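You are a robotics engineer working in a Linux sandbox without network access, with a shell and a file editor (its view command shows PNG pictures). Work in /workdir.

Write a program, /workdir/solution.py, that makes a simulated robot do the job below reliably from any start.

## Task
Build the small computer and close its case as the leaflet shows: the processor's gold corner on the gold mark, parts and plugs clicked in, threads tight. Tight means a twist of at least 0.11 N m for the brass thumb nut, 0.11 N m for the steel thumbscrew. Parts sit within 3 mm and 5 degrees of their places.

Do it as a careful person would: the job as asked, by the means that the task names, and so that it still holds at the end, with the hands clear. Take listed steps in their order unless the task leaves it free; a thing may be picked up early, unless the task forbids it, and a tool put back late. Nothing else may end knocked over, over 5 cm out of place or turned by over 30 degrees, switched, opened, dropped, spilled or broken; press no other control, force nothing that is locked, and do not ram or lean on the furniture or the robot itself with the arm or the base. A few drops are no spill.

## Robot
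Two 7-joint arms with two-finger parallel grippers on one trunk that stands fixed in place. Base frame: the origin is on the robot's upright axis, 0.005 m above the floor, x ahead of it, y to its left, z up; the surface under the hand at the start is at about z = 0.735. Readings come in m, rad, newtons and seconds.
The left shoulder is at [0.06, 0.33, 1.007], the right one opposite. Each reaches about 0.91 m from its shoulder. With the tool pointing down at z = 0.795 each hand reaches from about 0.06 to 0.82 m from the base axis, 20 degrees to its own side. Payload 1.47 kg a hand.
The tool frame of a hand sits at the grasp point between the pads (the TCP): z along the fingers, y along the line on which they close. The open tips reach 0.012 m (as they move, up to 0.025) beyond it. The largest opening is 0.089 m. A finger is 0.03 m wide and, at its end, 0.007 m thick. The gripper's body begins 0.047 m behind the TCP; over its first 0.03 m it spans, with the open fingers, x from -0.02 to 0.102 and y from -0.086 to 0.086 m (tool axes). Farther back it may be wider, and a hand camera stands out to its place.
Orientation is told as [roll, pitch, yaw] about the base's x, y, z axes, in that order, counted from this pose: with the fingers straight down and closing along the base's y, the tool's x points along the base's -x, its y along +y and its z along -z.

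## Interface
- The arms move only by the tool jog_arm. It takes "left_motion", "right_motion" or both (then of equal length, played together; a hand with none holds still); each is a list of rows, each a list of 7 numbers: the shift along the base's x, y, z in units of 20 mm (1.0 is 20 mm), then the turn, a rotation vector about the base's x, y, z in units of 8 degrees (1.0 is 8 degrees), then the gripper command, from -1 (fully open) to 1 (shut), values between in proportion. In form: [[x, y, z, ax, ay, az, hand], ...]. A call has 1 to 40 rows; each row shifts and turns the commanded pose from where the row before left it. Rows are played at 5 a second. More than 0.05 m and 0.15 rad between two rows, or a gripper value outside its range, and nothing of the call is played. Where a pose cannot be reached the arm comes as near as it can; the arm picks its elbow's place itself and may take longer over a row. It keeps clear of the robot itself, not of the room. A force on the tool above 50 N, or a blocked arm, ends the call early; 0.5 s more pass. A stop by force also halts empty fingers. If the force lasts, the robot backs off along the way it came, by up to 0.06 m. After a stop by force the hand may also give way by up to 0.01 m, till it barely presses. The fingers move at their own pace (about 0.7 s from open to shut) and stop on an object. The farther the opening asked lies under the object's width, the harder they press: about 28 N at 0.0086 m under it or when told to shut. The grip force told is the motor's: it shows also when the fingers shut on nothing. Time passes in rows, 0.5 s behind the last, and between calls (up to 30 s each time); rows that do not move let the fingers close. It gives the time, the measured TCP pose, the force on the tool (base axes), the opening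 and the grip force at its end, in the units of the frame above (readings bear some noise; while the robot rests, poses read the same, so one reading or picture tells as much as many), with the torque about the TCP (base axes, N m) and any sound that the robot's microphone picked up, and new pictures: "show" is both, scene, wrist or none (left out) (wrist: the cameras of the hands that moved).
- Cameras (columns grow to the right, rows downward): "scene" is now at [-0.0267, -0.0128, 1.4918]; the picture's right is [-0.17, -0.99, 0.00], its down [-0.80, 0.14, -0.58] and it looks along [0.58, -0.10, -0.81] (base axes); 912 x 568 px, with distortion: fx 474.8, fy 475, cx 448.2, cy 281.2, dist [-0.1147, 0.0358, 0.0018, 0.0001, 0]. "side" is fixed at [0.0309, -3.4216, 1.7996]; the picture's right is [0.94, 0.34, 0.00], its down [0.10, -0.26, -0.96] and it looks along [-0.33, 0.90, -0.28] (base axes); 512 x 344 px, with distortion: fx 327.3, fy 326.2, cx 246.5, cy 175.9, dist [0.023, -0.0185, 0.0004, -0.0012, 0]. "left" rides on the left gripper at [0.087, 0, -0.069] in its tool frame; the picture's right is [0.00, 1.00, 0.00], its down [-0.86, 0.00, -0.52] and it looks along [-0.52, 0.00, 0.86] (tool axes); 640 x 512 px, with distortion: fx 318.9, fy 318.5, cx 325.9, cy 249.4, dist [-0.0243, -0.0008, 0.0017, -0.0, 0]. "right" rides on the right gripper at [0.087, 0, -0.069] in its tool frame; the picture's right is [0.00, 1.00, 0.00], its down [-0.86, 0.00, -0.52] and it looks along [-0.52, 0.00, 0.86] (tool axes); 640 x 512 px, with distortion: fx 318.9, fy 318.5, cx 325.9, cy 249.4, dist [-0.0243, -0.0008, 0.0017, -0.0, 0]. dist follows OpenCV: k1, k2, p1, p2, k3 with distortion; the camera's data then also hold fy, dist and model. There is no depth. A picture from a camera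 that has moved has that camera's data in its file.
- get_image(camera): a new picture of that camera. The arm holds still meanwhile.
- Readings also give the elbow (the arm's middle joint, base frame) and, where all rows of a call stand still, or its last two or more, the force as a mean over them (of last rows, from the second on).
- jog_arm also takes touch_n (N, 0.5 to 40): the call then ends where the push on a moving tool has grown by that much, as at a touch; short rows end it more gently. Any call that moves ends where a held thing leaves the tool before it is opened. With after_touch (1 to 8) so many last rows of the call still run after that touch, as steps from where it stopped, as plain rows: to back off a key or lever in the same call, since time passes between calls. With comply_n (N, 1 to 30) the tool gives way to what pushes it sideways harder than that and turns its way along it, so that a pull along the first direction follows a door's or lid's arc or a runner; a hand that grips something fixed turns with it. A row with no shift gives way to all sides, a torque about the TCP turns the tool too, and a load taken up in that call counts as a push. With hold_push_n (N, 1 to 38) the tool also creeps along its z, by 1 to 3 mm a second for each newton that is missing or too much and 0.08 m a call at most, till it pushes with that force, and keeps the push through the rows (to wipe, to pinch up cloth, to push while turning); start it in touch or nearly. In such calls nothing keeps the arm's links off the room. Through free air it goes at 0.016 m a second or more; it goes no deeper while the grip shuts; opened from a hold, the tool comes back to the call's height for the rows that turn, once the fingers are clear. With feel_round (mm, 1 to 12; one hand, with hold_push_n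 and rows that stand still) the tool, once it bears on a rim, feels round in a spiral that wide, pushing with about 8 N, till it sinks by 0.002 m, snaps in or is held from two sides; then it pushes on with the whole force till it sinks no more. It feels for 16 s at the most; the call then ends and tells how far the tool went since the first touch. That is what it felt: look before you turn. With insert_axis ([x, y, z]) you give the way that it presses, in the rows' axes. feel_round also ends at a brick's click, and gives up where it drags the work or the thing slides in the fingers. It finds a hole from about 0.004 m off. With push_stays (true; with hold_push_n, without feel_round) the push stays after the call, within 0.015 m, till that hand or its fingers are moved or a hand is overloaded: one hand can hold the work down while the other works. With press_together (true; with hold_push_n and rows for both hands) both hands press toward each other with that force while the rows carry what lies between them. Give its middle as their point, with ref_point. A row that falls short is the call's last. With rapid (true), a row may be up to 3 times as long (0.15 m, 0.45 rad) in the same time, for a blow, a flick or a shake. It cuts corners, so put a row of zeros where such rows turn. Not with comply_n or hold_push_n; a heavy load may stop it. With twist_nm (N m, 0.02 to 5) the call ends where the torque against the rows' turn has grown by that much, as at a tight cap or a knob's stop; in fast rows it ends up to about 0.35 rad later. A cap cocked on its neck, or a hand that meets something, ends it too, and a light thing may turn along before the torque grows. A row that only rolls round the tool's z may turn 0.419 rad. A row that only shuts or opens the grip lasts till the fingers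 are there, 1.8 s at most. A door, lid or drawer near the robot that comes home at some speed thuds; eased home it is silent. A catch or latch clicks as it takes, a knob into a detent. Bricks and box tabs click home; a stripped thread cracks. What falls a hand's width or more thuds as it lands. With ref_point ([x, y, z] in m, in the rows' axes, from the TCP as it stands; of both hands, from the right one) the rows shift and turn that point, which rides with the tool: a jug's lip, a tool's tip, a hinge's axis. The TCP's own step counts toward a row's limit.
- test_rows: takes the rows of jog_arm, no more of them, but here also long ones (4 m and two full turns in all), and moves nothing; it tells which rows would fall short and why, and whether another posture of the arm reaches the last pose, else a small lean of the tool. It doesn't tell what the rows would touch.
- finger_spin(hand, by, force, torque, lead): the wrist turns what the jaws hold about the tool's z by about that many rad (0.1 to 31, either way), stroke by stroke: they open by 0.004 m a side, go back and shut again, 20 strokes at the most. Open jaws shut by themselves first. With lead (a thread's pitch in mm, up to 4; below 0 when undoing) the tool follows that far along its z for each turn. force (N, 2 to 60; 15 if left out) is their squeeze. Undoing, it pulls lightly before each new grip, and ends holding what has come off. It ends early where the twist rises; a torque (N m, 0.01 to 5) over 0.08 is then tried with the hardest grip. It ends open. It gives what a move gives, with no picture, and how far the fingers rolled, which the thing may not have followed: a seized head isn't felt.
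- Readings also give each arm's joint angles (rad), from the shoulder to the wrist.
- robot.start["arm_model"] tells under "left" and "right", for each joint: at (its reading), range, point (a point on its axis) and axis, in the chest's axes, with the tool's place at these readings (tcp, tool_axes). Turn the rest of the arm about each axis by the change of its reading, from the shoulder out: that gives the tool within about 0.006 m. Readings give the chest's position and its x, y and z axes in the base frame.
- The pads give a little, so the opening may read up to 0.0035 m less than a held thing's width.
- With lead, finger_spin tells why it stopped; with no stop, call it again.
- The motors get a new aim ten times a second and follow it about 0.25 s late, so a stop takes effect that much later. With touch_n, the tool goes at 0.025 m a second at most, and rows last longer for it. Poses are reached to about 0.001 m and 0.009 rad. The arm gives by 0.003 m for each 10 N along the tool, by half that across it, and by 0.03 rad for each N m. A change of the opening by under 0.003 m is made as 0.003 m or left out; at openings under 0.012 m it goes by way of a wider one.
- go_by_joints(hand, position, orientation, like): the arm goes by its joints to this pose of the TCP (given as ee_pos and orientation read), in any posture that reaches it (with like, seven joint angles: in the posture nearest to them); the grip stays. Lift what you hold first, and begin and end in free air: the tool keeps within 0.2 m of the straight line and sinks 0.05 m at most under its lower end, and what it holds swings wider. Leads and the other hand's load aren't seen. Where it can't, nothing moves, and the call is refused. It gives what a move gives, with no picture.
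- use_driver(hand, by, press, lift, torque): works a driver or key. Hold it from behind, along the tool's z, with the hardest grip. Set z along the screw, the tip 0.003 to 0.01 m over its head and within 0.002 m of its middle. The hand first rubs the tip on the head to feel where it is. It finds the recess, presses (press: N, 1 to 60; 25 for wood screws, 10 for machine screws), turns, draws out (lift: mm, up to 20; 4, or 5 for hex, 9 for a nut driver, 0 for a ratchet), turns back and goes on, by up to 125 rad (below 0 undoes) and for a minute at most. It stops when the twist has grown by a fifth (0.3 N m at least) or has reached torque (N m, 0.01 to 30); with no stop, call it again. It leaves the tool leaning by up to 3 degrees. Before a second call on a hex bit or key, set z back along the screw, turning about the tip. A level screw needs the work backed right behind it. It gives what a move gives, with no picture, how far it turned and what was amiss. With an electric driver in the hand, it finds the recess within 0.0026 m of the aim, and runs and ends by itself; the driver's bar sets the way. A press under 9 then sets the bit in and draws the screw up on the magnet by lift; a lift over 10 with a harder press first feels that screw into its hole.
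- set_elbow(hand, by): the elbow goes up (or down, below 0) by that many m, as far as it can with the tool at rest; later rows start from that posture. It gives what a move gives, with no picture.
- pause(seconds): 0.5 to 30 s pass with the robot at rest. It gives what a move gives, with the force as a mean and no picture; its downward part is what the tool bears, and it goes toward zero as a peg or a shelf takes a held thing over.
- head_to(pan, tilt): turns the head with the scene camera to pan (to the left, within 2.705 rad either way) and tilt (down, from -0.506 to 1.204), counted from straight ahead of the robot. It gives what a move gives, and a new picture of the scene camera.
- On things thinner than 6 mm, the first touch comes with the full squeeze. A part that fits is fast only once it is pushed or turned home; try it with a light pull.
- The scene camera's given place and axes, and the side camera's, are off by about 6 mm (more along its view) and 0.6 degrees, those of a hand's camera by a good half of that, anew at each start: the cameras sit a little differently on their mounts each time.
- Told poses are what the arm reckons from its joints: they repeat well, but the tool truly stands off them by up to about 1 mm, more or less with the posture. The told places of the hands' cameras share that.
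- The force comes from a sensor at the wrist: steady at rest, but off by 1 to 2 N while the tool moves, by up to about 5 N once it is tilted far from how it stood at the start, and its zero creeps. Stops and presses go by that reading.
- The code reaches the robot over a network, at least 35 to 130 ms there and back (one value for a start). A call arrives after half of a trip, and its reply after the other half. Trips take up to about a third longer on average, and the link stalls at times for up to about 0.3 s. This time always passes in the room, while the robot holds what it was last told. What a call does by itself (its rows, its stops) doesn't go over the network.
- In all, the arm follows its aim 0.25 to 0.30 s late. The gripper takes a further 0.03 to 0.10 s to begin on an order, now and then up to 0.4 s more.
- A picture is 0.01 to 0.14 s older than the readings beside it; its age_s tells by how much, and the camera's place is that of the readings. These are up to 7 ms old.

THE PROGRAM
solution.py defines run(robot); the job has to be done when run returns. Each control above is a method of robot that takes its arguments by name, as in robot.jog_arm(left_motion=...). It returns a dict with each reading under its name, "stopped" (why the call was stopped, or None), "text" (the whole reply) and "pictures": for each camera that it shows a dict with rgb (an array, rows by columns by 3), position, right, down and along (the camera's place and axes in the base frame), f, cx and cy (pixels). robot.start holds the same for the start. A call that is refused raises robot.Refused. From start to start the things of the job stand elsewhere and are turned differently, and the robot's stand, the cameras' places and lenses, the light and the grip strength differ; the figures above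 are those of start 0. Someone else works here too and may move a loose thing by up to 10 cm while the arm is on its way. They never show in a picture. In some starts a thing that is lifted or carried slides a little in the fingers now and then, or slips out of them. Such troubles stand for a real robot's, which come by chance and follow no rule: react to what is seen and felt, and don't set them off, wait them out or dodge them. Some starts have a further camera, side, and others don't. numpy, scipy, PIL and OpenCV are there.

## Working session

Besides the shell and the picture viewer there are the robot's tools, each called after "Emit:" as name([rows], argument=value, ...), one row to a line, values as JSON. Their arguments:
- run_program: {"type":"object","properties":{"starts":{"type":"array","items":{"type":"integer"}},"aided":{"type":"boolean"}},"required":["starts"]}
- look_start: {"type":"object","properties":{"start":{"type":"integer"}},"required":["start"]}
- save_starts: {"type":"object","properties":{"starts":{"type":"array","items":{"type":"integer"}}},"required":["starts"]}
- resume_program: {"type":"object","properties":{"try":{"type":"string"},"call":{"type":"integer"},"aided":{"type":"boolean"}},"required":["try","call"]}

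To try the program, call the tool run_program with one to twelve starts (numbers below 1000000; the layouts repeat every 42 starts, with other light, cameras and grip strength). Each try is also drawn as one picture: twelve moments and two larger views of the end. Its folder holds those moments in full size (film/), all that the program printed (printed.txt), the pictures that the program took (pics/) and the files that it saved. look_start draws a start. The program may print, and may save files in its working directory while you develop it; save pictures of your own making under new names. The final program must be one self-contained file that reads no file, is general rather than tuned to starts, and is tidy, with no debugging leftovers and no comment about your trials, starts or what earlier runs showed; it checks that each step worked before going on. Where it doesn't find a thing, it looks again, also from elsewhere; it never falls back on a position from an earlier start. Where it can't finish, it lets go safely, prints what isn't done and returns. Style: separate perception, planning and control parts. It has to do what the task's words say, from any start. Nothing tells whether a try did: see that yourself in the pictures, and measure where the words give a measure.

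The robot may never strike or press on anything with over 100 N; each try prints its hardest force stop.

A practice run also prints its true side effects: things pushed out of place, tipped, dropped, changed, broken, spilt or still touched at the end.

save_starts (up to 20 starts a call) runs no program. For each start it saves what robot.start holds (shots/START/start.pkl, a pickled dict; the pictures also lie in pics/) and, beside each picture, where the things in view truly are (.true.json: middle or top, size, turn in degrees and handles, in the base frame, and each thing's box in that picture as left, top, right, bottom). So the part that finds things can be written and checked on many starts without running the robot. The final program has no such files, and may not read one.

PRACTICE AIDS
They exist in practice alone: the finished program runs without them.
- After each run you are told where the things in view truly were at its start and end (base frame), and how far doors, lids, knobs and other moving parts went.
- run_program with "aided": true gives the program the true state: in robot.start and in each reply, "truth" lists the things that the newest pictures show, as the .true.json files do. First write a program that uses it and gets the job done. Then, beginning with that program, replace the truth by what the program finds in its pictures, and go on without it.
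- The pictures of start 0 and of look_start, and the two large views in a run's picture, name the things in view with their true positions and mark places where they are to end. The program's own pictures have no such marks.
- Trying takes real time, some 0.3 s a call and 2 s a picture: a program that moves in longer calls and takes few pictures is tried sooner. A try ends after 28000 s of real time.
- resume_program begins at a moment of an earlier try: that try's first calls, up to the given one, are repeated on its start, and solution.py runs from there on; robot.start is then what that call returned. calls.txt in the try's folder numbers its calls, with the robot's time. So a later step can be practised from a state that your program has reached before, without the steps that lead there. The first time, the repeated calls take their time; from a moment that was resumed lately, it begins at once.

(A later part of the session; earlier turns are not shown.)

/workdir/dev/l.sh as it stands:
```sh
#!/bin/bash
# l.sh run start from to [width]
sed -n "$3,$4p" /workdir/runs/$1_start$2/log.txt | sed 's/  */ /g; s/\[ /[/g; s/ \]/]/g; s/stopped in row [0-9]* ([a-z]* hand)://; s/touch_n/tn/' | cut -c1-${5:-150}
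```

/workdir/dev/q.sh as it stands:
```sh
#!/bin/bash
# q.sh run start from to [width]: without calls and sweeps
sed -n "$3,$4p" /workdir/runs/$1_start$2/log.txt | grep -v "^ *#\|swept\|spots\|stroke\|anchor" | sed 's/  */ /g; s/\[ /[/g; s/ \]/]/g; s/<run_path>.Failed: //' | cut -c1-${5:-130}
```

```bash
cd /workdir; f(){ dev/l.sh 025 $1 $2 $3 220 | sed 's/err \[[^]]*\]//; s/q \[.*//' | cut -c1-130; echo; }; f 71 951 974 | grep -v go_; f 73 938 960 | grep -v go_; f 72 1350 1411 | grep -v go_
```

```text
 #740 t=1293.5 L jog {'tn': 6} p [319.1 401. 766.8]  F [0.1 -0.1 -0.1] w 77.5 
 #741 t=1295.3 L jog p [319.1 401. 766.9]  F [0.2 0. 0.1] w 60.0 
 #742 t=1297.3 L jog {'tn': 14} p [318.9 400.6 795.9]  F [0. -0.1 -0.6] w 60.0 
 follow case fan near 0.77 far 0.77 c 0.40 n 1029 moved [-0.05 0.11 -0.84 -0.13 -0. 0.03]
 hand over 5 cost 3.94 + 1.02 [440. 343.6 856.2 -119.9 35.4 -179.9] [431. 295.7 858.4 125. -45. 135.1]
 #749 t=1310.6 R jog p [400. -430.2 1129.9]  F [-0.3 1. 0.4] w 78.0 
 #752 t=1316.3 R jog p [420.5 265.1 872.2]  F [-0.5 -0.1 0.1] w 78.0 
 follow case fan near 0.77 far 0.86 c 0.82 n 83 moved [0.13 0.07 -3.11 -2.96 6.12 1.04]
 #754 t=1317.5 R jog p [424.8 266.1 875.2]  F [-0.4 -0.1 0.] w 78.0 
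 #755 t=1320.1 R jog {'tn': 6} p [432.8 296.1 857.4]  F [-0.5 -0.1 0.2] w 78.0 
 #756 t=1321.8 R jog p [433. 295.8 857.8]  F [-0.4 -0.3 0.4] w 62.1 
 #757 t=1322.8 R jog p [433.1 295.8 857.7]  F [-0.4 -0.1 0.3] w 78.0 
 #758 t=1323.9 R jog {'tn': 6} p [433.9 297. 856.8]  F [-0.5 -0.2 0.2] w 78.0 
 #759 t=1325.6 R jog p [433.7 297.4 856.9]  F [-0.6 -0.4 0.4] w 62.4 
 #760 t=1326.7 R jog p [433.7 297.4 856.9]  F [-0.5 -0.1 0.2] w 78.0 
 #761 t=1329.7 R jog {'tn': 7} p [420.7 250.3 882.7]  F [-0.6 0.1 0.2] w 78.0 
FAILED <run_path>.Failed: the fingers missed it

 #730 t=1300.1 L jog p [557.7 207.8 778.5]  F [1.1 0.3 0.2] w 60.0 
 #731 t=1302.1 L jog {'tn': 14} p [557.8 207.4 808.5]  F [1.2 0.1 -0.7] w 60.0 
 follow case fan near 0.78 far 0.78 c 0.69 n 962 moved [0.19 0.07 -0.34 0.11 0.06 -0.15]
 hand over 5 cost 3.96 + 0.76 [513.8 187.5 866.2 -120.1 0.7 144.9] [481.1 151.5 873. 178.9 -59.9 55.9]
 #733 t=1304.6 L jog p [557.5 207.5 847.7]  F [1.2 0.2 -1.1] w 60.0 
 #738 t=1314.8 R jog p [400. -429.9 1130.]  F [1.1 -0.1 0.5] w 78.0 
 #741 t=1320.4 R jog p [463. 127.5 890.1]  F [0.8 -0.5 0.5] w 78.0 
 follow case fan near 0.72 far 0.87 c 0.94 n 84 moved [-1.42 2.3 -1.63 4.11 3.98 2.56]
 #743 t=1322.3 R jog p [466.6 125.5 887.5]  F [0.9 -0.1 0.3] w 78.0 
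 #744 t=1325.7 R jog {'tn': 6} p [481.9 153. 870.7]  F [0.9 -0.1 0.3] w 78.0 
 #745 t=1327.3 R jog p [482. 151.7 870.6]  F [0.3 -1.1 0.5] w 62.1 
 #746 t=1328.3 R jog p [482.2 152.8 870.5]  F [0.7 0.1 0.5] w 77.5 
 #747 t=1329.4 R jog {'tn': 6} p [482.6 154.1 869.5]  F [0.8 -0.1 0.4] w 77.5 
 #748 t=1330.9 R jog p [483.3 153.3 869.5]  F [0.9 -0.5 0.6] w 62.4 
 #749 t=1332.4 R jog p [483. 153.7 869.6]  F [0.9 -0.2 0.5] w 78.0 
 #750 t=1335.4 R jog {'tn': 7} p [459.3 112.1 895.7]  F [0.7 0.1 0.3] w 78.0 
FAILED <run_path>.Failed: the fingers missed it

 #1025 t=1861.5 L jog {'tn': 6} p [394.9 252.9 767.1]  F [-1.4 -0.4 -0.6] w 78.1 
 #1026 t=1863.0 L jog p [394.9 252.9 767.3]  F [-1.5 -0.3 -0.6] w 60.1 
 #1027 t=1865.1 L jog {'tn': 14} p [394.9 253.2 797.]  F [-1.7 -0.8 -1.4] w 60.1 
 follow case fan near 0.85 far 0.85 c 0.58 n 952 moved [-0.37 -0.02 -0.37 -0.02 0.06 -0.23]
 hand over 5 cost 3.95 + 0.60 [488.2 249.5 855.2 120. 0.2 -35.2] [455.8 213.4 862.2 -179.4 -60. 54.7]
 #1029 t=1868.0 L jog p [394.6 253.1 847.3]  F [-1.2 -0.4 -1.2] w 60.1 
 #1032 t=1872.7 R jog p [399.9 -429.8 1130.]  F [-0.5 0.7 0.7] w 78.1 
 #1035 t=1879.1 R jog p [438.2 188. 880.2]  F [-1.3 0.7 0.3] w 78.1 
 follow case fan near 0.74 far 0.86 c 0.86 n 83 moved [-0.68 2.75 -1.81 4.19 4.87 2.56]
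 #1037 t=1880.4 R jog p [442.5 187.2 877.7]  F [-2. 0.9 0.2] w 78.1 
 #1038 t=1883.0 R jog {'tn': 6} p [457.6 213.9 860.4]  F [-1.2 0.6 0.4] w 78.1 
 #1039 t=1885.4 R jog p [457.6 214.2 860.3]  F [-1.3 -0.5 0.5] w 62.3 
 #1040 t=1886.7 R jog p [457.6 214.2 860.3]  F [-1.2 0.6 0.3] w 78.4 
 #1041 t=1887.7 R jog {'tn': 6} p [458.7 216.3 858.9]  F [-1.3 0.7 0.3] w 78.4 
 #1042 t=1889.2 R jog p [458.9 215.7 858.9]  F [-1. 0.4 0.4] w 62.9 
 #1043 t=1890.3 R jog p [458.3 216. 858.9]  F [-1.4 0.7 0.3] w 77.5 
 #1044 t=1893.3 R jog {'tn': 7} p [434.9 173.8 885.4]  F [-1.4 0.7 0.3] w 77.5 
FAILED <run_path>.Failed: the fingers missed it
PART case fan cpu 168
 #1045 t=1894.6 L jog {'tn': 14} p [488.3 249.5 865.3]  F [-1.8 -0.6 -1.3] w 60.1 
 follow case fan near 0.73 far 0.73 c 0.38 n 952 moved [-0.04 -0.2 0.2 0.05 -0.08 -0.]
 hand over 5 cost 3.95 + 1.14 [476.9 136. 875.4 120. 0.3 -0.2] [471. 87.7 882.1 -179.3 -60. 89.5]
 #1052 t=1908.9 R jog p [470.6 56.7 899.6]  F [-1.2 0.3 0.5] w 77.5 
 follow case fan near 0.78 far 0.91 c 0.74 n 83 moved [-1.49 2.16 -0.69 1.5 5.97 2.91]
 #1054 t=1910.2 R jog p [476.5 58.7 896.7]  F [-1.1 0.4 0.4] w 77.5 
 #1055 t=1912.8 R jog {'tn': 6} p [473. 89.2 881.1]  F [-1. 0.3 0.7] w 77.5 
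 #1056 t=1914.4 R jog p [472.9 88.9 881.2]  F [-1. 0.3 0.7] w 62.0 
 #1057 t=1915.4 R jog p [472.9 88.9 881.2]  F [-1. 0.2 0.7] w 78.1 
 #1058 t=1916.4 R jog {'tn': 6} p [472.2 91.3 879.8]  F [-1.1 0.5 0.5] w 78.1 
 #1059 t=1918.2 R jog p [472.5 91. 879.9]  F [-0.5 0.1 0.6] w 62.3 
 #1060 t=1919.6 R jog p [472.4 91. 879.9]  F [-0.9 0.3 0.5] w 78.4 
 #1061 t=1922.7 R jog {'tn': 7} p [477.3 42.7 905.7]  F [-1.2 0.6 0.4] w 78.4 
FAILED <run_path>.Failed: the fingers missed it
PART case fan cpu 171
 #1062 t=1923.9 L jog {'tn': 14} p [477. 135.9 885.4]  F [-1.6 -0.8 -1.] w 60.1 
 follow case fan near 0.79 far 0.79 c 0.54 n 952 moved [-0.03 0.33 -0.04 -0.09 0. 0.1]
 hand over 5 cost 3.95 + 1.57 [488.4 249.7 855.1 120. 0.4 -35.1] [455.8 213.4 862.2 -179.3 -60. 54.5]
 #1069 t=1937.1 R jog p [438.3 189.1 878.9]  F [-1.5 0.8 0.2] w 78.4 
 follow case fan near 0.77 far 0.88 c 0.85 n 83 moved [-1.1 2.11 -0.7 3.94 4.65 2.75]
 #1071 t=1938.3 R jog p [443.5 186.5 877.4]  F [-1.4 0.9 0.1] w 78.4 
 #1072 t=1941.0 R jog {'tn': 6} p [457.2 213.9 860.4]  F [-1.6 0.8 0.2] w 78.4 
 #1073 t=1942.5 R jog p [457.6 213.8 860.5]  F [-1.5 -1.7 0.5] w 62.0 
 #1074 t=1943.6 R jog p [457.6 213.9 860.7]  F [-1.4 0.6 0.3] w 78.1 
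 #1075 t=1944.6 R jog {'tn': 6} p [458.1 215.7 859.6]  F [-1.7 0.8 0.4] w 78.1 
 #1076 t=1946.4 R jog p [458.7 215. 859.7]  F [-1.3 0. 0.6] w 62.3 
 #1077 t=1947.4 R jog p [458.1 215.8 859.6]  F [-1.5 0.9 0.3] w 78.1 
 #1078 t=1950.4 R jog {'tn': 7} p [435. 173.5 886.]  F [-1.4 0.8 0.4] w 78.1 
FAILED <run_path>.Failed: the fingers missed it
```

```bash
cd /workdir; f(){ dev/l.sh 025 $1 $2 $3 220 | sed 's/err \[[^]]*\]//; s/q \[.*//' | cut -c1-140; echo; }; f 72 1514 1545 | grep -v go_;  dev/q.sh 025 72 1546 1700 140 | grep -v "PART\|watch\|settle\|pressed" | head -40
```

```text
PART data plug cpu 190
 pick right 6 cost 6.96 width 15.7 open 19.9 [520.6 -121.2 808. 180. 0. 88.6]
 #1162 t=2099.1 R jog p [601.1 63.7 911.8]  F [-0.5 1.1 0.6] w 69.1 
 #1163 t=2100.6 R jog p [600.8 63.6 911.]  F [-0.7 1.1 0.4] w 0.0 
 #1172 t=2112.1 R jog p [419.6 152.3 1088.1]  F [-1.1 1. 0.2] w 20.1 
 #1174 t=2116.4 R jog p [521. -120.3 863.]  F [-0.7 1.1 0.4] w 20.1 
 follow data plug near 0.25 far 0.79 c 0.83 n 146 moved [7.44 1.82 0.14 -0.02 0. 7.23]
 pick left 10 cost 12.34 width 34.5 open 52.4 [516.5 -103.4 807.7 -180. 0. -174.2]
 #1176 t=2120.4 R jog p [520. -120.6 882.9]  F [-0.7 1. 0.3] w 20.1 
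 #1186 t=2134.0 L jog p [403.7 193.6 1088.7]  F [-1.7 -1. -1.] w 52.4 
 #1188 t=2139.0 L jog p [516.6 -103.6 862.7]  F [-1.8 -0.8 -0.7] w 52.4 
 follow data plug near 0.80 far 0.80 c 0.69 n 134 moved [0.11 0.57 0.07 -0.01 -0.01 -0.19]
 #1190 t=2140.1 L jog p [517. -103.5 843.8]  F [-1.6 -0.9 -0.8] w 52.4 
 #1191 t=2142.8 L jog {'tn': 6} p [516.5 -102.9 807.7]  F [-1.3 -0.7 -0.2] w 52.4 
 #1192 t=2144.0 L jog p [516.9 -102.6 809.2]  F [-1.9 0.1 1.9] w 8.4 
 #1193 t=2145.2 L jog p [516.7 -102.6 807.8]  F [-1.8 -0.9 -0.6] w 52.4 
 #1194 t=2146.2 L jog {'tn': 6} p [516.9 -102.7 805.7]  F [-1.7 -1.1 -0.6] w 52.4 
 #1195 t=2147.5 L jog p [517.2 -102.9 807.8]  F [-1.8 0.5 1.6] w 8.4 
 #1196 t=2148.7 L jog p [517. -103.1 806.3]  F [-1.8 -0.8 -0.4] w 52.4 
 #1197 t=2151.9 L jog {'tn': 7} p [516.3 -103.3 861.1]  F [-1.7 -0.8 -0.8] w 52.4 
FAILED <run_path>.Failed: the fingers missed it

 at home data plug s0.37 c0.65 p0.00 n181 [4.53 1.53 4.42 -0.65 -1.68 0.1]
search data plug (0.13 s0.25 c0.22 p0.00 n98 [285. -476. 739.]) (0.13 s0.37 c0.17 p0.00 n59 [262. -76. 739.]) (0.04 s0.24 c0.10 p0.00 n161 [
search data plug (0.13 s0.25 c0.22 p0.00 n98 [285. -476. 739.]) (0.13 s0.37 c0.16 p0.00 n59 [262. -76. 739.]) (0.04 s0.24 c0.10 p0.00 n161 [
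search data plug (0.87 s0.80 c0.79 p0.00 n225 [524. -96. 793.]) (0.85 s0.78 c0.79 p0.00 n231 [524. -96. 793.]) (0.85 s0.78 c0.79 p0.00 n202 
 nudge right [523.9 -96.4 821.9 180. 0. -87.6] [1.85 -44.96 0.]
FAILED the fingers have no room to take the data plug
search data plug (0.19 s0.33 c0.26 p0.00 n87 [358. -117. 739.]) (0.13 s0.30 c0.12 p0.00 n86 [258. -82. 739.]) (0.06 s0.32 c0.11 p0.00 n159 [
search data plug (0.18 s0.33 c0.24 p0.00 n87 [358. -117. 739.]) (0.13 s0.30 c0.12 p0.00 n86 [258. -82. 739.]) (0.06 s0.32 c0.11 p0.00 n159 [
 nudge right [525.2 -97.8 820.7 180. 0. 93.5] [2.77 -44.91 0.]
FAILED the fingers have no room to take the data plug
search data plug (0.18 s0.36 c0.20 p0.00 n91 [358. -118. 739.]) (0.13 s0.38 c0.16 p0.00 n60 [256. -72. 739.]) (0.12 s0.25 c0.18 p0.00 n183 [
search data plug (0.18 s0.36 c0.20 p0.00 n91 [358. -118. 739.]) (0.13 s0.38 c0.15 p0.00 n60 [256. -72. 739.]) (0.12 s0.25 c0.18 p0.00 n183 [
 nudge right [526.7 -98.6 820. 180. 0. -85.7] [3.38 -44.87 0.]
FAILED the fingers have no room to take the data plug
search data plug (0.13 s0.37 c0.17 p0.00 n60 [256. -72. 739.]) (0.12 s0.26 c0.18 p0.00 n183 [282. -415. 739.]) (0.06 s0.18 c0.15 p0.00 n62 [
search data plug (0.13 s0.37 c0.16 p0.00 n60 [256. -72. 739.]) (0.12 s0.26 c0.17 p0.00 n183 [282. -415. 739.]) (0.06 s0.18 c0.15 p0.00 n62 [
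 nudge right [528.4 -96.2 819.5 180. 0. -16.5] [-12.79 -43.14 0.]
FAILED the fingers have no room to take the data plug
search data plug (0.15 s0.30 c0.22 p0.00 n131 [340. 146. 740.]) (0.11 s0.33 c0.15 p0.00 n62 [257. -74. 739.]) (0.11 s0.29 c0.21 p0.00 n61 [2
search data plug (0.16 s0.31 c0.22 p0.00 n132 [340. 145. 740.]) (0.11 s0.33 c0.14 p0.00 n62 [257. -74. 739.]) (0.11 s0.29 c0.22 p0.00 n61 [2
search data plug (0.53 s0.68 c0.78 p0.00 n257 [530. -96. 791.]) (0.46 s0.69 c0.78 p0.00 n267 [529. -96. 791.]) (0.46 s0.69 c0.78 p0.00 n267 
 pick right 7 cost 7.92 width 15.7 open 19.9 [531.3 -101.5 819.3 177.5 -25.3 -81.8]
 follow data plug near 0.72 far 0.72 c 0.81 n 139 moved [-0.3 -0.23 -0.28 -0.02 -0.54 -0.24]
 follow data plug near 0.52 far 0.63 c 0.51 n 171 moved [-0.87 -0.31 3.21 2.24 -5.23 -1.43]
 hand over 3 cost 4.84 + 1.55 [461.2 -92.6 826.4 176.9 29.9 -93.] [458.4 -39.7 828. 123. 12.3 -19.6]
 follow data plug near 0.61 far 0.51 c 0.59 n 138 moved [-0.25 -2.05 0.03 -2.32 -0.44 -2.53]
 seat cost 1.64 open 17.1 [453.9 -10.5 796.7 180. 21.8 -1.4]
 follow data plug near 0.61 far 0.65 c 0.46 n 236 moved [-0.19 -0.07 3.75 -1.75 1.22 0.4]
 over seat [-0.35 -0.75 14.15 -2.18 -1.04 0.06]
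 down? [-0.21 -0.14 6.71 -0.22 -0.12 0.05]
 FELT data plug [-0.08 -0.23 0.22 0.42 -0.05 0.19]
 follow data plug near 0.54 far 0.54 c 0.54 n 230 moved [0.5 -0.02 0.21 0.3 -0.16 0.03]
 RESULT data plug [0.55 0.09 0.21 0.3 -0.15 0.03]
```

```bash
cd /workdir; f(){ dev/l.sh 025 $1 $2 $3 220 | sed 's/err \[[^]]*\]//; s/q \[.*//' | cut -c1-130; echo; }; f 73 1383 1446 | grep -v "go_\|anchor"; for n in 66 67 68 69 71 72 73 85 86 87; do echo -n "$n: "; grep "FELT.*screw\|take its thread" runs/025_start$n/log.txt | sed 's/FELT.*screw//; s/FAILED.*/NO/; s/  */ /g' | tr -d '\n'; echo; done
```

```text
 #1085 t=1916.4 R jog {'tn': 6} p [510.7 162.7 942.9]  F [0.7 1.7 -0.1] w 36.4 
 #1086 t=1917.6 R jog p [510.8 162.6 943.2]  F [0.7 1.5 0.2] w 18.4 
 #1087 t=1918.6 L jog p [501.1 206.1 926.6]  F [2.3 -1.8 1.7] w 16.0 
 #1088 t=1920.0 L jog p [545.6 284. 991.1]  F [2.3 -1.2 1.8] w 16.0 
 seat cost 1.07 open 35.9 [637.6 38.9 900.6 180. 0.1 172.6]
 #1094 t=1931.5 R jog p [637.7 38.2 916.8]  F [1.2 -0.1 0.9] w 18.0 
 #1095 t=1932.6 L jog p [400. 339.8 1130.1]  F [1.1 0.7 0.] w 0.0 
 watch 
 follow left thumbscrew near 0.44 far 0.59 c 0.59 n 108 moved [-4.98 0.55 3.34 1.52 -3.4 -0.01]
 over seat [-6.89 0.33 11.73 1.82 3.42 -0.1]
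 #1099 t=1937.2 R jog p [633.7 38.3 920.5]  F [1.3 -0.1 0.7] w 18.0 
 follow left thumbscrew near 0.55 far 0.57 c 0.66 n 114 moved [-0.32 0. 0.26 0.11 0.24 0.01]
 over seat [-0.34 0.12 16.28 0.18 -0.08 -0.02]
 #1102 t=1939.4 R jog p [633.6 37.9 915.]  F [1.1 0.1 0.8] w 18.0 
 #1103 t=1942.2 R jog {'tn': 3} p [633.1 38.1 905.6]  F [1.1 -0.2 1.6] w 18.0  TOUCH 
 down? [0.06 0.14 1.18 0.18 -0.08 -0.02]
 #1104 t=1948.3 R jog p [632.7 38.2 905.6]  F [0.6 0. 4.3] w 17.7 
 wiggled 0.6 [0.3 -0.25 1.21 -0.28 0.15 0.07] [0.05 0.15 0.01]
 #1105 t=1949.5 R jog p [632.7 38.3 905.6]  F [1.1 0.1 1.] w 17.7 
 #1106 t=1955.5 R jog p [632.9 37.8 905.6]  F [0.9 1. 4.5] w 17.7 
 wiggled 1.2 [0.14 0.12 1.2 -0.28 0.04 0.01] [0.01 0.18 0.02]
 #1107 t=1956.8 R jog p [632.9 37.7 905.6]  F [1.2 0.2 1.3] w 17.7 
 FELT left thumbscrew [0.13 0.22 1.2 -0.28 0.04 0.01]
 #1109 t=1963.2 R jog p [636.7 42.3 905.8]  F [-0.1 -0.6 5.3] w 17.7 
 #1110 t=1964.4 R jog p [636.5 42.5 905.8]  F [0.9 0.1 1.3] w 17.7 
 #1111 t=1966.2 R jog {'tn': 4} p [637.3 42. 914.2]  F [1.1 -0.1 0.5] w 17.7 
FAILED <run_path>.Failed: the left thumbscrew did not take its thread
PART left thumbscrew cpu 200
 #1112 t=1967.5 R jog {'tn': 14} p [637. 41.8 923.6]  F [1.2 0.2 0.6] w 17.7 
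 seat cost 0.90 open 35.9 [637.3 43.2 904.4 178.3 -3.1 82.7]
 #1113 t=1981.8 R jog p [636.5 41.9 943.7]  F [1.3 0.1 0.9] w 17.7 
 #1115 t=1984.1 R jog p [637.5 42.6 920.4]  F [1.4 -0.2 0.6] w 17.7 
 watch 
 follow left thumbscrew near 0.63 far 0.63 c 0.61 n 108 moved [-0.41 -0.08 0.71 -0.11 -1.12 0.]
 over seat [-1.32 0.29 14.91 -0.01 1.04 0.1]
 #1120 t=1991.5 R jog p [637.2 43.3 915.8]  F [1.5 0. 0.6] w 17.7 
 #1121 t=1994.4 R jog {'tn': 3} p [637.6 43. 905.7]  F [1.2 -0.2 1.5] w 17.7  TOUCH 
 down? [0.07 -0.29 0.51 -0.01 -0.17 0.1]
 #1122 t=2000.5 R jog p [637.8 42.9 905.7]  F [2. 0.5 5.2] w 17.7 
 wiggled 0.6 [-0.09 -0.55 0.52 -0.07 -0.05 0.09] [0.07 0.15 0.02]
 #1123 t=2001.7 R jog p [637.8 42.8 905.7]  F [1.3 0. 1.2] w 17.7 
 #1124 t=2007.8 R jog p [637. 43.5 905.9]  F [1. 0.3 4.3] w 17.7 
 wiggled 1.2 [0.31 0.29 0.72 -0.12 0.06 -0.02] [0.1 0.18 0.03]
 #1125 t=2009.0 R jog p [637. 43.5 905.9]  F [1.3 -0.4 1.2] w 17.7 
 FELT left thumbscrew [0.31 0.29 0.72 -0.12 0.06 -0.02]
 #1127 t=2016.8 R jog p [641.5 39.9 905.8]  F [0.9 0.8 4.6] w 17.7 
 #1128 t=2018.0 R jog p [641.4 39.7 905.8]  F [1.3 -0.4 1.5] w 17.7 
 #1129 t=2019.9 R jog {'tn': 4} p [641.6 39.8 913.3]  F [1.4 -0.4 0.9] w 17.7 
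FAILED <run_path>.Failed: the left thumbscrew did not take its thread
PART left thumbscrew cpu 214

66:  [-0.2 0.31 3.42 0.07 0.06 -0.02] [-1.55 0.85 0.97 -0.09 -0.38 0.26]
67:  [-0.69 1.26 5.02 -0.1 0.07 0.01] [ 0.33 -0.95 4.3 -0.11 -0.58 -0.06]
68:  [ 0.35 0.77 2.77 -0.04 -0.03 -0.09] [ 0.51 -0.57 2.9 -0.04 -0.13 -0.02]
69:  [ 0.66 -0.96 3.18 -0.09 0.05 -0.01] [ 0.88 -1.1 2.21 -0.38 -0.19 -0.1 ]
71:  [-0.28 0.74 4.1 0.02 0.16 -0.21] [ 0.86 -0.65 3.91 -0.02 0.01 -0.03]
72:  [-0.75 -1.25 3.73 -0.03 0.38 0.3 ] [ 1.77 -0.03 1.63 -0.07 -0.24 -0.04]
73:  [ 0.13 0.22 1.2 -0.28 0.04 0.01]NO [ 0.31 0.29 0.72 -0.12 0.06 -0.02]NO [-2.2 1.02 1.2 0.22 -0.09 0.31]NO [1.32 0.16 3.7 0.25 0.2 0.14] [0.54 1.3 3.69 0.25 0.15 0.13]
85: NO [ 1.33 -0.45 3.36 -0.63 -0.7 0.09] [-0.45 0.92 2.38 -0.06 0.56 0.06]NO [-1.94 -0.38 2.28 -0.23 0.24 0.12]NO [-0.57 -0.8 2.87 -0.45 0.29 -0. ]NO [-0.91 -0.53 1.68 -0.3 -1.27 -0.05]
86:  [-2.02 -0.15 4.72 0.27 0.1 -0.05] [-1.11 0.57 -5.76 0.13 0.28 -0.1 ]NO [ 0.24 0.44 3.23 -0.21 -0.12 0.42]
87:  [ 0.31 1.55 3.85 0.21 -0.26 -0.01] [ 2.23 -0.93 3.3 0.34 0.09 -0.17]
```

```bash
cd /workdir; for n in 66 67 68 69 71 72 73 85 86 87; do echo "$n: "; grep "follow.*screw\|FELT.*screw\|take its thread\|hand over" runs/025_start$n/log.txt | sed -n '/screw/,$p' | sed 's/ *follow [a-z]* thumbscrew near//; s/ far / /; s/ c [0-9.]* n / n/; s/moved//; s/FELT.*screw/FELT/; s/FAILED.*/NO/; s/ *hand over \([0-9]*\).*/HO\1/; s/  */ /g; s/\[ /[/; s/\(\.[0-9]\)[0-9]\([] ]\)/\1\2/3g' | tr '\n' '|' | cut -c1-900; echo; done; ls runs/025_start73 | grep "^f.*screw" | tr '\n' ' '
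```

```text
66: 
 0.63 0.65 n128 [-0.0 -0.6 -0.0 -0. -0. 0.4]| 0.00 0.00 n0 [0. 0. 0. -0. -0. 0.]|HO0| 0.71 0.71 n77 [0.4 -0.3 -0.0 0.1 0.4 -0.4]| 0.50 0.56 n117 [-0.2 0.0 -0.3 -0.1 -0.0 -0. ]| FELT [-0.2 0.31 3.42 0.0 0.0 -0.0]| 0.72 0.73 n76 [-0.2 -1.1 0.0 0.6 -0.5 -0. ]| 0.58 0.58 n108 [1.3 0.6 -0.0 -0. -0. -0. ]| 0.48 0.45 n57 [-0.8 0.5 -0.9 0.0 1.2 -0.0]|HO1| 0.71 0.79 n80 [0.8 2.7 -2.2 -3.9 -0.0 2.2]| 0.54 0.60 n108 [-0.4 -0.1 -1.5 -0.1 -2.1 0. ]| FELT [-1.55 0.85 0.9 -0.0 -0.3 0.2]| 0.72 0.72 n80 [-0.4 -0.2 -0.4 -0.0 -0.0 0. ]|

67: 
 0.49 0.49 n110 [0.0 0.3 -0.0 0. 0. -2.1]| 0.55 0.55 n112 [-0.4 -0.0 -0.0 -0. -0. 0.6]| 0.30 0.40 n114 [-0.1 0.7 1.1 -0.1 1.9 -1.0]|HO7| 0.60 0.88 n65 [-0.1 -0.6 -4.0 -7.5 -1.9 1.3]| 0.28 0.48 n149 [2.2 -1.2 -4.4 -2.0 10.6 -0.9]| 0.42 0.48 n131 [-1.1 -0.4 0.1 0.0 -0.9 0.0]| FELT [-0.69 1.26 5.0 -0.1 0.0 0.0]| 0.78 0.77 n64 [-0.4 -0.0 0.0 0.0 -0.2 0. ]| 0.53 0.53 n113 [-0.3 -0.1 -0.0 -0. 0. -0.0]| 0.00 0.00 n0 [0. 0. 0. -0. 0. 0.]|HO1| 0.70 0.75 n68 [-0.3 0.3 -0.5 0.1 0.2 0.2 ]| 0.53 0.60 n142 [0.4 1.2 -0.7 3.5 0.6 -0. ]| 0.55 0.55 n144 [-0.1 -0.2 0.2 0.0 -0.6 -0. ]| FELT [0.33 -0.95 4.3 -0.1 -0.5 -0.0]| 0.75 0.82 n74 [-2.0 1.5 -2.4 1.3 2.1 -0. ]|

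68: 
 0.53 0.53 n85 [-0.1 0.3 -0.0 0. 0. -1.6]| 0.45 0.54 n93 [-2.9 0.0 2.2 -0.0 2.1 -0.8]|HO14| 0.63 0.64 n109 [-0.8 2.6 0.6 -0.6 0.2 0.7]| 0.36 0.54 n61 [0.4 -0.9 1.7 -1.2 -7.2 0.0]|HO0| 0.70 0.78 n78 [-1.1 -3.2 -1.4 -5.1 -0.0 0.3]| 0.50 0.59 n147 [-0.6 0.3 -0.0 -0.0 -1.5 -0. ]| FELT [0.35 0.77 2.7 -0.0 -0.0 -0.0]| 0.73 0.74 n78 [-0.4 -1.0 -0.3 0.5 0.0 -0. ]| 0.60 0.61 n114 [-0.2 0.2 -0.0 -0.0 0. 0.0]| 0.43 0.48 n128 [-0.4 0.1 1.0 -0.0 0.9 -0.0]|HO0| 0.83 0.84 n81 [-0.1 1.1 -0.2 -0.6 -0.4 -0.0]| 0.52 0.56 n116 [-0.1 0.3 -0.2 0.1 0.4 -0. ]| FELT [0.51 -0.57 2.9 -0.0 -0.1 -0.0]| 0.74 0.75 n79 [-0.9 -0.0 0.1 0.2 -0.5 -0. ]|

69: 
 0.62 0.63 n74 [-1.3 0.5 -0. 0. -0. -3.7]| 0.53 0.54 n126 [-0.4 0.5 -0.0 0. -0. -0.2]| 0.00 0.00 n0 [-0. -0. 0. 0. 0. 0.]|HO0| 0.80 0.80 n80 [1.0 0.6 -0.8 -0.1 -0.2 -0.1]| 0.60 0.62 n133 [-0.2 0.5 0.3 -0.3 -0.9 -0. ]| FELT [0.66 -0.96 3.1 -0.0 0.0 -0.0]| 0.74 0.74 n78 [-0.8 -0.1 -0.2 -0.1 -0.6 0. ]| 0.53 0.53 n123 [-0.7 -0.1 -0.0 0. -0. 1.4]| 0.00 0.00 n0 [0. -0. 0. -0. -0. -0.]|HO0| 0.67 0.78 n79 [-0.5 3.4 -4.9 -1.5 0.1 1.2]| 0.53 0.56 n111 [0.0 -0.0 -1.5 0.0 -0.8 0. ]| FELT [0.88 -1.1 2.21 -0.3 -0.1 -0.1 ]| 0.72 0.72 n78 [-1.0 0.1 -0.1 -0.2 -0.4 0. ]|

71: 
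 0.52 0.53 n114 [0.1 0.1 -0.0 0. 0.0 1.9]| 0.56 0.68 n117 [-1.8 1.1 2.9 -0.1 1.8 -1.5 ]|HO0| 0.82 0.88 n80 [0.2 -1.9 1.9 -3.2 0.0 -1.8]| 0.54 0.61 n119 [-0.0 -0.8 -0.7 -2.1 3.7 0.0]| 0.61 0.63 n122 [-0.1 0.1 0.1 -0.1 0.0 0.0]| FELT [-0.28 0.74 4.1 0.0 0.1 -0.2]| 0.63 0.88 n55 [-3.4 0.3 -4.5 -0.4 3.7 -0. ]| 0.63 0.63 n114 [-0.2 0.0 -0.0 -0.0 -0. -0.5 ]| 0.43 0.48 n127 [-0.3 0.1 0.4 -0.0 0.9 -0.0]|HO0| 0.72 0.77 n80 [-0.4 -0.8 -2.7 -0.2 0.9 -0.9]| 0.59 0.66 n160 [0.5 -0.6 -1.4 -2.6 0.2 0. ]| FELT [0.86 -0.65 3.9 -0.0 0.0 -0.0]| 0.77 0.79 n78 [-0.5 -0.5 0.1 0.1 -0.0 0. ]|

72: 
 0.52 0.53 n126 [-0.1 -0.3 -0.0 0. -0. -1.7]| 0.00 0.00 n0 [0. 0. 0. 0. -0. -0.]|HO1| 0.68 0.71 n80 [0.1 -0.9 0.4 -0.6 -0.6 0.3]| 0.52 0.61 n140 [0.1 0.5 -0.0 2.3 1.1 0. ]| FELT [-0.75 -1.25 3.7 -0.0 0.3 0.3 ]| 0.78 0.79 n77 [-0.3 -0.2 -0.1 0.3 0.1 -0. ]| 0.49 0.48 n126 [-0.4 -0.5 -0.0 -0. -0. 3.6]| 0.30 0.41 n47 [-0.1 -0.4 -0.1 0.0 0.5 0.1]|HO0| 0.76 0.84 n78 [-1.3 -0.0 -3.0 -1.8 -0.6 0.5]| 0.49 0.57 n134 [-1.5 0.1 -1.1 0.0 -1.1 0. ]| FELT [1.77 -0.03 1.6 -0.0 -0.2 -0.0]| 0.71 0.71 n77 [-0.9 0.1 -0.2 -0.0 -0.3 0. ]|

73: 
 0.49 0.49 n115 [-0.2 -0.1 -0.0 0. 0. 0.2]| 0.44 0.44 n50 [-0.6 -0.0 -0.4 0.0 -0.3 0.0]|HO1| 0.56 0.72 n79 [-2.0 2.5 -1.1 -5.4 -0.5 3.1]| 0.44 0.59 n108 [-4.9 0.5 3.3 1.5 -3.4 -0.0]| 0.55 0.57 n114 [-0.3 0. 0.2 0.1 0.2 0.0]| FELT [0.13 0.22 1.2 -0.2 0.0 0.0]|NO| 0.63 0.63 n108 [-0.4 -0.0 0.7 -0.1 -1.1 0. ]| FELT [0.31 0.29 0.7 -0.1 0.0 -0.0]|NO| 0.66 0.66 n117 [0.4 -0.1 -0.3 -0.0 0.3 0.0]| FELT [-2.2 1.02 1.2 0.22 -0.0 0.3]|NO| 0.67 0.67 n68 [-0.8 -1.6 0.0 -0.3 0.1 -0.1]| 0.56 0.67 n109 [0.7 -0.5 -1.5 -3.7 -1.8 -0.0]| 0.67 0.67 n106 [-0.3 -0.3 -0.4 -0.1 0.2 -0.0]| FELT [1.32 0.16 3.7 0.2 0.2 0.1]| 0.72 0.73 n73 [-0.4 -0.0 0.2 0.4 -0.4 0. ]| 0.68 0.68 n127 [-0.2 -0.1 -0.0 -0. 0. 0.8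]| 0.00 0.00 n0 [-0. 0. -0. 0. -0. 0.]|HO7| 0.74 0.93 n62 [-0.0 0.7 1.1 3.6 3.5 -4.7]| 0.45 0.56 n121 [-3.0 -0.9 2.7 -2.7 7.2 -1.3 ]| 0.44 0.48 n130 [1.4 -0.1 -0.6 0.0 -0.1 0.0]| FELT [0.54 1.3 3.69 0.2 0.1 0.1

85: 
 0.59 0.58 n111 [-0.3 0.6 0.0 0. -0. 2.3]| 0.43 0.49 n114 [0.2 -0.7 1.4 0.1 1.4 0.5]|HO0| 0.85 0.87 n78 [-0.1 -0.2 -1.2 1.6 -0.4 -1.6]| 0.53 0.62 n105 [-0.7 -0.7 -0.6 -2.2 0.9 -0.0]| FELT [1.33 -0.45 3.3 -0.6 -0.7 0.0]| 0.79 0.81 n77 [-1. -0.7 -0.5 -0.7 0.7 -0. ]| 0.63 0.64 n111 [-0.1 0.3 -0. -0. -0. -0.5]| 0.61 0.64 n115 [-1. 0.4 2.3 -0.0 1.7 -0.3]|HO1| 0.52 0.52 n71 [0.9 -0.2 -0.4 0.0 0.0 0.0]| 0.60 0.60 n109 [-0.3 0.1 0.0 0.0 0.0 0.0]| 0.47 0.44 n74 [-0.4 -0.4 -0.6 0.1 0.7 -0. ]|HO1| 0.56 0.70 n79 [0.0 3.0 -0.5 -7.0 0.0 -0.6]| 0.47 0.62 n105 [-4.9 0.3 2.9 1.5 -4.9 -0. ]| 0.59 0.61 n110 [-0.3 -0.0 0.4 0.1 -0.2 0.0]| FELT [-0.45 0.92 2.3 -0.0 0.5 0.0]|NO| 0.51 0.61 n148 [0.7 0.0 -0.5 -0.0 0.3 -0.0]| FELT [-1.94 -0.38 2.2 -0.2 0.2 0.1]|NO| 0.49 0.60 n146 [0.8 0.1 -0.8 -0.1 0.7 -0.0]| FELT [-0.57 -0.8 2.87 -0.4 0.2 -0. ]|NO| 0.55 0.58 n114 [0.3 -0.2 -0.1 0. -0. 0.8]| 0.62 0.64 n124 [-1. 0

86: 
 0.66 0.66 n79 [3.3 1.0 0. 0. 0. -1.1]| 0.00 0.00 n115 [0.0 -0.0 -0. 0. -0. 0.0]| 0.62 0.62 n122 [-0.2 0.1 -0.0 0. -0. 0.3]| 0.28 0.42 n30 [0.6 1.4 1.7 -0.2 2.4 -0.6]|HO7| 0.79 0.41 n55 [1.8 -3.8 3.8 0.6 1.2 -1.8]| 0.29 0.38 n115 [-0.4 1.0 1.2 -0.9 -10.2 -0.5]| 0.31 0.50 n79 [0.2 0.2 -0.6 -0.0 1.1 -0.0]| FELT [-2.02 -0.15 4.7 0.2 0.1 -0.0]| 0.70 0.82 n66 [0.8 0.4 -1.2 -0.0 -0.3 0. ]| 0.46 0.47 n154 [-0.7 0.5 -0.0 -0. -0. 1.2]| 0.54 0.59 n160 [-2.3 0.8 2.4 -0.1 3.0 0.6]|HO16| 0.30 0.30 n112 [0.9 0.2 3.4 -0.1 -0.4 -0.2]| 0.38 0.40 n164 [-0.0 0.2 -0.4 -0.1 0.0 -1.2]|HO16| 0.29 0.33 n135 [-0.2 0.2 0.7 0.0 -0.0 -0.1]| 0.44 0.54 n167 [2.8 -0.2 -1.2 0.1 -0.2 2.1 ]|HO17| 0.23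 0.73 n21 [1.7 -2.2 3.4 0.0 5.2 4.1]| 0.55 0.55 n130 [-0.1 -0.7 0.7 0.1 0.1 -0.5]|HO7| 0.61 0.75 n55 [-5.0 4.5 -2.9 -2.2 0.6 2.3]| 0.23 0.44 n82 [-1.4 1.0 0.5 -0.4 -7.4 -0.2]| 0.32 0.46 n106 [-6.3 -0.3 6.8 -0.3 0.2 -0.1]| FE

87: 
 0.46 0.47 n123 [-0.2 -0.3 -0.0 -0. -0. 3.9 ]| 0.00 0.00 n0 [0. 0. 0. -0. -0. -0.]|HO0| 0.70 0.71 n80 [0.2 -1.2 -0.5 0.4 0.3 -0.3]| 0.45 0.48 n165 [-0.4 0.4 0.4 -0.0 -0.6 0. ]| FELT [0.31 1.55 3.8 0.2 -0.2 -0.0]| 0.73 0.74 n77 [0.8 1.3 0.2 -0.7 -1.6 -0. ]| 0.61 0.62 n81 [0.1 0.2 -0.0 0. 0. -5.0]| 0.37 0.48 n99 [0.2 -0.2 1.0 0.0 -2.8 0.0]|HO16| 0.55 0.56 n123 [0.7 -1.0 0.8 0.2 -0.0 0.4]| 0.37 0.47 n44 [0.7 -1.5 -0.6 0.2 -1.0 1.7]|HO0| 0.68 0.80 n50 [0.8 4.7 -2.3 -4.0 1.0 1.0]| 0.41 0.59 n90 [0.9 0.5 -2.3 0.0 -7.5 -0.0]| 0.53 0.54 n95 [0.1 -0.1 0.0 0.0 0.1 0. ]| FELT [2.23 -0.93 3.3 0.3 0.0 -0.1]| 0.71 0.72 n77 [0.7 1.3 0.3 -0.5 -0.4 -0. ]|

f_1071_left-thumbscrew.pkl f_1076_left-thumbscrew.pkl f_1083_left-thumbscrew.pkl f_1098_left-thumbscrew.pkl f_1101_left-thumbscrew.pkl f_1119_left-thumbscrew.pkl f_1138_left-thumbscrew.pkl f_1179_left-thumbscrew.pkl f_1190_left-thumbscrew.pkl f_1193_left-thumbscrew.pkl f_1304_left-thumbscrew.pkl f_1317_right-thumbscrew.pkl f_1322_right-thumbscrew.pkl f_1329_right-thumbscrew.pkl f_1345_right-thumbscrew.pkl f_1348_right-thumbscrew.pkl f_1459_right-thumbscrew.pkl 
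```

```bash
cd /workdir; OMP_NUM_THREADS=1 python3 dev/fits.py 025_start73 1083 1098 1101 1190 1329 size=330 cols=4 pad=14; cat src/d_vision.py
```

```text
# ======================================================================================
# Perception: pictures, and fitting shapes to the edges in them
# ======================================================================================

LUMA = np.array([0.3, 0.5, 0.2], np.float32)


class View:
    """A picture of a hand's camera. `mount` is that camera's calibrated error, shared by its views."""

    def __init__(self, picture, mount, blinds, joints=None):
        self.rgb = np.ascontiguousarray(picture["rgb"], np.uint8)
        axes = np.array([picture["right"], picture["down"], picture["along"]]).T
        self.told = pose(Rotation.from_matrix(axes).as_matrix(), picture["position"])
        self.K = np.array([[picture["f"], 0, picture["cx"]], [0, picture.get("fy", picture["f"]), picture["cy"]], [0, 0, 1]])
        self.dist = np.array(picture.get("dist", np.zeros(5)), float)
        self.mount, self.blinds, self.joints = mount, blinds, joints
        self.touch = None  # where the finger tips were, if they touched the board meanwhile

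    @classmethod
    def imagined(cls, T):
        """A blank view from a camera pose, for telling what would be in sight."""
        blank = dict(zip(("right", "down", "along", "position"), T[:3].T), rgb=np.zeros((512, 640, 3), np.uint8), f=320, cx=320, cy=256)
        return cls(blank, np.eye(4), FLOOR[:0])

    @property
    def T(self):
        return self.told @ self.mount

    @property
    def eye(self):
        return self.T[:3, 3]

    def correct(self, change):
        self.told, self.blinds = change @ self.told, self.blinds.at(change)

    def project(self, points):
        local = apply(inverse(self.T), points)
        x, y = np.moveaxis(np.clip(local[..., :2] / np.maximum(local[..., 2:], 1e-4), -1.6, 1.6), -1, 0)
        k1, k2, p1, p2 = self.dist[:4]
        r2 = x * x + y * y
        bulge = 1 + k1 * r2 + k2 * r2 * r2
        return np.stack([self.K[0, 0] * (x * bulge + 2 * p1 * x * y + p2 * (r2 + 2 * x * x)) + self.K[0, 2],
                         self.K[1, 1] * (y * bulge + p1 * (r2 + 2 * y * y) + 2 * p2 * x * y) + self.K[1, 2]], -1)

    def shows(self, pixels, border=3):
        return np.all((pixels >= border) & (pixels < np.array(self.rgb.shape[1::-1]) - 1 - border), -1)

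    def sample(self, pixels):
        """Colours at a two-dimensional array of pixels."""
        low, high = np.maximum(pixels.min((0, 1)) - 3, 0).astype(int), (pixels.max((0, 1)) + 4).astype(int)
        smooth = cv2.GaussianBlur(self.rgb[low[1]:high[1], low[0]:high[0]].astype(np.float32), (0, 0), 0.6)
        return cv2.remap(smooth, (pixels - low).astype(np.float32), None, cv2.INTER_LINEAR, borderMode=cv2.BORDER_REPLICATE)


class Edges:
    """The edges of a placed shape that one view shows, with the change of colour expected across each."""
    STEP = 0.5

    def __init__(self, view, shape, scenery, spacing):
        eye, focal = view.eye, view.K[0, 0]
        points, tangents, owners = shape.outline(eye, spacing / focal)
        keep = view.shows(view.project(points)) & (np.abs(np.sum(unit(points - eye) * tangents, 1)) < 0.95)
        points, tangents, owners = points[keep], tangents[keep], owners[keep]
        depth = np.linalg.norm(points - eye, axis=1)
        rays = unit(points - eye)
        across = unit(np.cross(rays, tangents))
        world = Shape.join([shape, scenery, view.blinds])
        distance, index, normal = (a.reshape(2, len(points), *a.shape[1:]) for a in
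                                   world.cast(eye, np.concatenate([rays + s * across / focal for s in (-0.2, 0.2)])))
        colour = world.colour[index] * (0.62 + 0.38 * normal[..., 2:])
        contrast = 2 * (colour[1] - colour[0]) / (colour.sum(0) + 40) * (index.min(0) >= 0)[:, None]
        keep = ((distance.min(0) > depth * (1 - 3 / focal)) & (index == owners).any(0)
                & ((np.abs(contrast).max(1) > 0.15) | (np.sum(normal[0] * normal[1], 1) < 0.5)))
        self.view, self.points, self.owners, self.contrast = view, points[keep], owners[keep], contrast[keep]
        self.inward = np.diff((index[:, keep] < len(shape)).astype(int), axis=0)[0]
        self.pixels = view.project(self.points)
        self.along = unit(view.project(self.points + tangents[keep] * 1e-4) - self.pixels)
        self.normal = self.along[:, ::-1] * (1, -1)
        gain = np.sum((view.project(self.points + across[keep] * 1e-4) - self.pixels) * self.normal, 1) / 1e-4
        self.normal *= np.sign(gain)[:, None]
        self.pull = across[keep] * np.abs(gain)[:, None]
        self.weight = np.clip(np.abs(self.contrast).max(1) / 0.6, 0.35, 1)

    def jacobian(self, T):
        """Pixels that each edge moves across itself for a shift and turn of the shape in its own frame."""
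        pull = self.pull @ T[:3, :3]
        return np.c_[pull, np.cross(apply(inverse(T), self.points), pull)]

    def response(self, reach):
        """How much the picture looks like each edge at offsets of up to `reach` pixels across it."""
        count = int(reach / self.STEP) + 1
        if not len(self.points):
            return np.zeros((0, 2 * count - 1), np.float32)
        line = self.pixels[:, None] + self.normal[:, None] * (np.arange(-count, count + 1) * self.STEP)[:, None]
        profile = self.view.sample(np.concatenate([line + s * self.along[:, None] for s in (-1, 0, 1)], 1))
        profile = profile.reshape(len(line), 3, -1, 3).mean(1)
        slope = (profile[:, 2:] - profile[:, :-2]) / (profile.mean(1, keepdims=True) + 20)
        light, expected = slope @ LUMA, self.contrast @ LUMA
        light = np.where(np.abs(expected)[:, None] > 0.55, np.maximum(light * np.sign(expected)[:, None], 0), 0.7 * np.abs(light))
        tint = self.contrast - self.contrast.mean(1, keepdims=True)
        tint /= np.maximum(np.linalg.norm(tint, axis=1, keepdims=True), 0.25)
        return np.maximum(light + np.einsum("nsc,nc->ns", slope, tint), 0).astype(np.float32)


def twisted(T, twist):
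    return rigid(T @ pose(turn(twist[3:])[:3, :3], twist[:3]))


def twist_between(A, B):
    D = inverse(A) @ B
    return np.r_[D[:3, 3], rotvec_of(D)]


def freedom(T, shifts, turns, frame=None):
    """How far a pose may be off (mm along, degrees about a frame's axes), as twists in its own frame."""
    local = inverse(T) @ (shift(*T[:3, 3]) if frame is None else frame)
    axes, origin = local[:3, :3].T, local[:3, 3]
    twists = np.block([[axes, np.zeros((3, 3))], [np.cross(origin, axes), axes]])
    sizes = np.r_[np.broadcast_to(shifts, 3) * MM, np.broadcast_to(turns, 3) * DEG]
    return (twists * sizes[:, None])[sizes > 0]


def peaks(response):
    """Offsets (pixels) and strengths (0 to 1) of the local maxima in rows of edge responses."""
    before, here, after = response[:, :-2], response[:, 1:-1], response[:, 2:]
    is_peak = (here > before) & (here >= after)
    nudge = np.clip((after - before) / (2 * np.maximum(2 * here - before - after, 1e-6)), -0.5, 0.5)
    offsets = (np.arange(here.shape[1]) - here.shape[1] // 2 + nudge) * Edges.STEP
    return offsets, is_peak * here ** 2 / (here ** 2 + 0.05 ** 2)


@dataclass
class Fit:
    """A fitted pose; support is the share of the expected edges that the pictures show in place."""
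    T: np.ndarray
    support: float = 0.0
    count: int = 0
    covariance: np.ndarray = None
    colour: float = 0.0
    presence: float = 0.0
    doubts: int = 0

    @property
    def merit(self):
        return self.support * (0.3 + self.colour) * (1 + 0.7 * self.presence) * min(1, self.count / 80) * 0.85 ** self.doubts


def search_edges(edges, T, free, tries):
    """The offsets (in units of the freedom, up to two) at which the edges best meet the pictures."""
    J = np.concatenate([e.jacobian(T) for e in edges]) @ free.T
    weight = np.concatenate([e.weight for e in edges])
    sway = np.sqrt(np.mean(J ** 2, 0))
    reach = float(np.clip(2.2 * np.linalg.norm(J, axis=1).max(), 4, 45))
    response = np.concatenate([e.response(reach) for e in edges])
    thin = slice(None, None, 1 + len(J) // 400)
    J, weight, response = J[thin].astype(np.float32), weight[thin].astype(np.float32), response[thin]
    response = response / (response + 0.08)
    response -= 0.6 * ndimage.uniform_filter1d(response, 17, axis=1)
    rows, random = np.arange(len(J)) * response.shape[1], np.random.default_rng(0)
    offsets = np.vstack([np.zeros(len(free)), random.uniform(-2, 2, (2500, len(free)))])
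    mesh = (np.prod(np.maximum(4 * sway, 1)) / len(offsets)) ** (1 / max(1, np.sum(4 * sway > 1)))
    for blur in (max(mesh, 1), max(mesh / 2, 0.7), max(mesh / 4, 0.4)):
        table = ndimage.maximum_filter1d(response, 1 + 2 * int(blur), axis=1).ravel()
        cells = np.clip(offsets.astype(np.float32) @ J.T / Edges.STEP + response.shape[1] / 2, 0, response.shape[1] - 1)
        ranked, best = offsets[np.argsort(-(table[cells.astype(np.int32) + rows] @ weight))[:200]], []
        while len(ranked) and len(best) < 6:
            best.append(ranked[0])
            ranked = ranked[np.linalg.norm((ranked - ranked[0]) * sway, axis=1) > max(1.2, blur)]
        scatter = random.normal(size=(150 * len(best), len(free))) * np.minimum(0.7 * blur / (sway + 1e-6), 0.7)
        offsets = np.vstack([best, np.clip(np.repeat(best, 150, 0) + scatter, -2.3, 2.3)])
    return best[:tries]


def settle_edges(edges, T, free, offset, reach):
    """Robust least squares from an offset: the step to take, the support and the step's covariance."""
    J = np.concatenate([e.jacobian(T) for e in edges]) @ free.T
    weight = np.concatenate([e.weight for e in edges])
    places, strength = peaks(np.concatenate([e.response(reach) for e in edges]))
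    step, rows = np.zeros(len(free)), np.arange(len(J))
    for width in np.geomspace(reach / 2.5, 0.6, 6):
        pull = strength / (1 + ((places - (J @ step)[:, None]) / width) ** 2) ** 2
        nearest = pull.argmax(1)
        weighted = J.T * (pull[rows, nearest] * weight) * 2
        information = weighted @ J + np.eye(len(free))
        step = np.linalg.solve(information, weighted @ places[rows, nearest] - offset)
    met = strength * np.exp(-((places - (J @ step)[:, None]) / 0.9) ** 4)
    return step, met.max(1) @ weight / weight.sum(), np.linalg.inv(information)


def fit_shape(shape, guess, free, views, scenery, spacing=4.0, tries=1):
    """The pose near a guess, within the given freedom, at which the shape's edges meet the pictures."""
    def edges_at(offset):
        T = twisted(guess, offset @ free)
        edges = [Edges(view, shape.at(T), scenery, spacing) for view in views]
        return T, edges, sum(len(e.points) for e in edges)

    best = Fit(guess)
    T, edges, count = edges_at(np.zeros(len(free)))
    if count < 10:
        return best
    for offset in search_edges(edges, T, free, tries) if tries else [np.zeros(len(free))]:
        for reach in (5, 3):
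            T, edges, count = edges_at(offset)
            if count < 10:
                break
            step, support, covariance = settle_edges(edges, T, free, offset, reach)
            offset = offset + step
        else:
            if support > best.support:
                best = Fit(twisted(guess, offset @ free), support, count, free.T @ covariance @ free)
    return best
```

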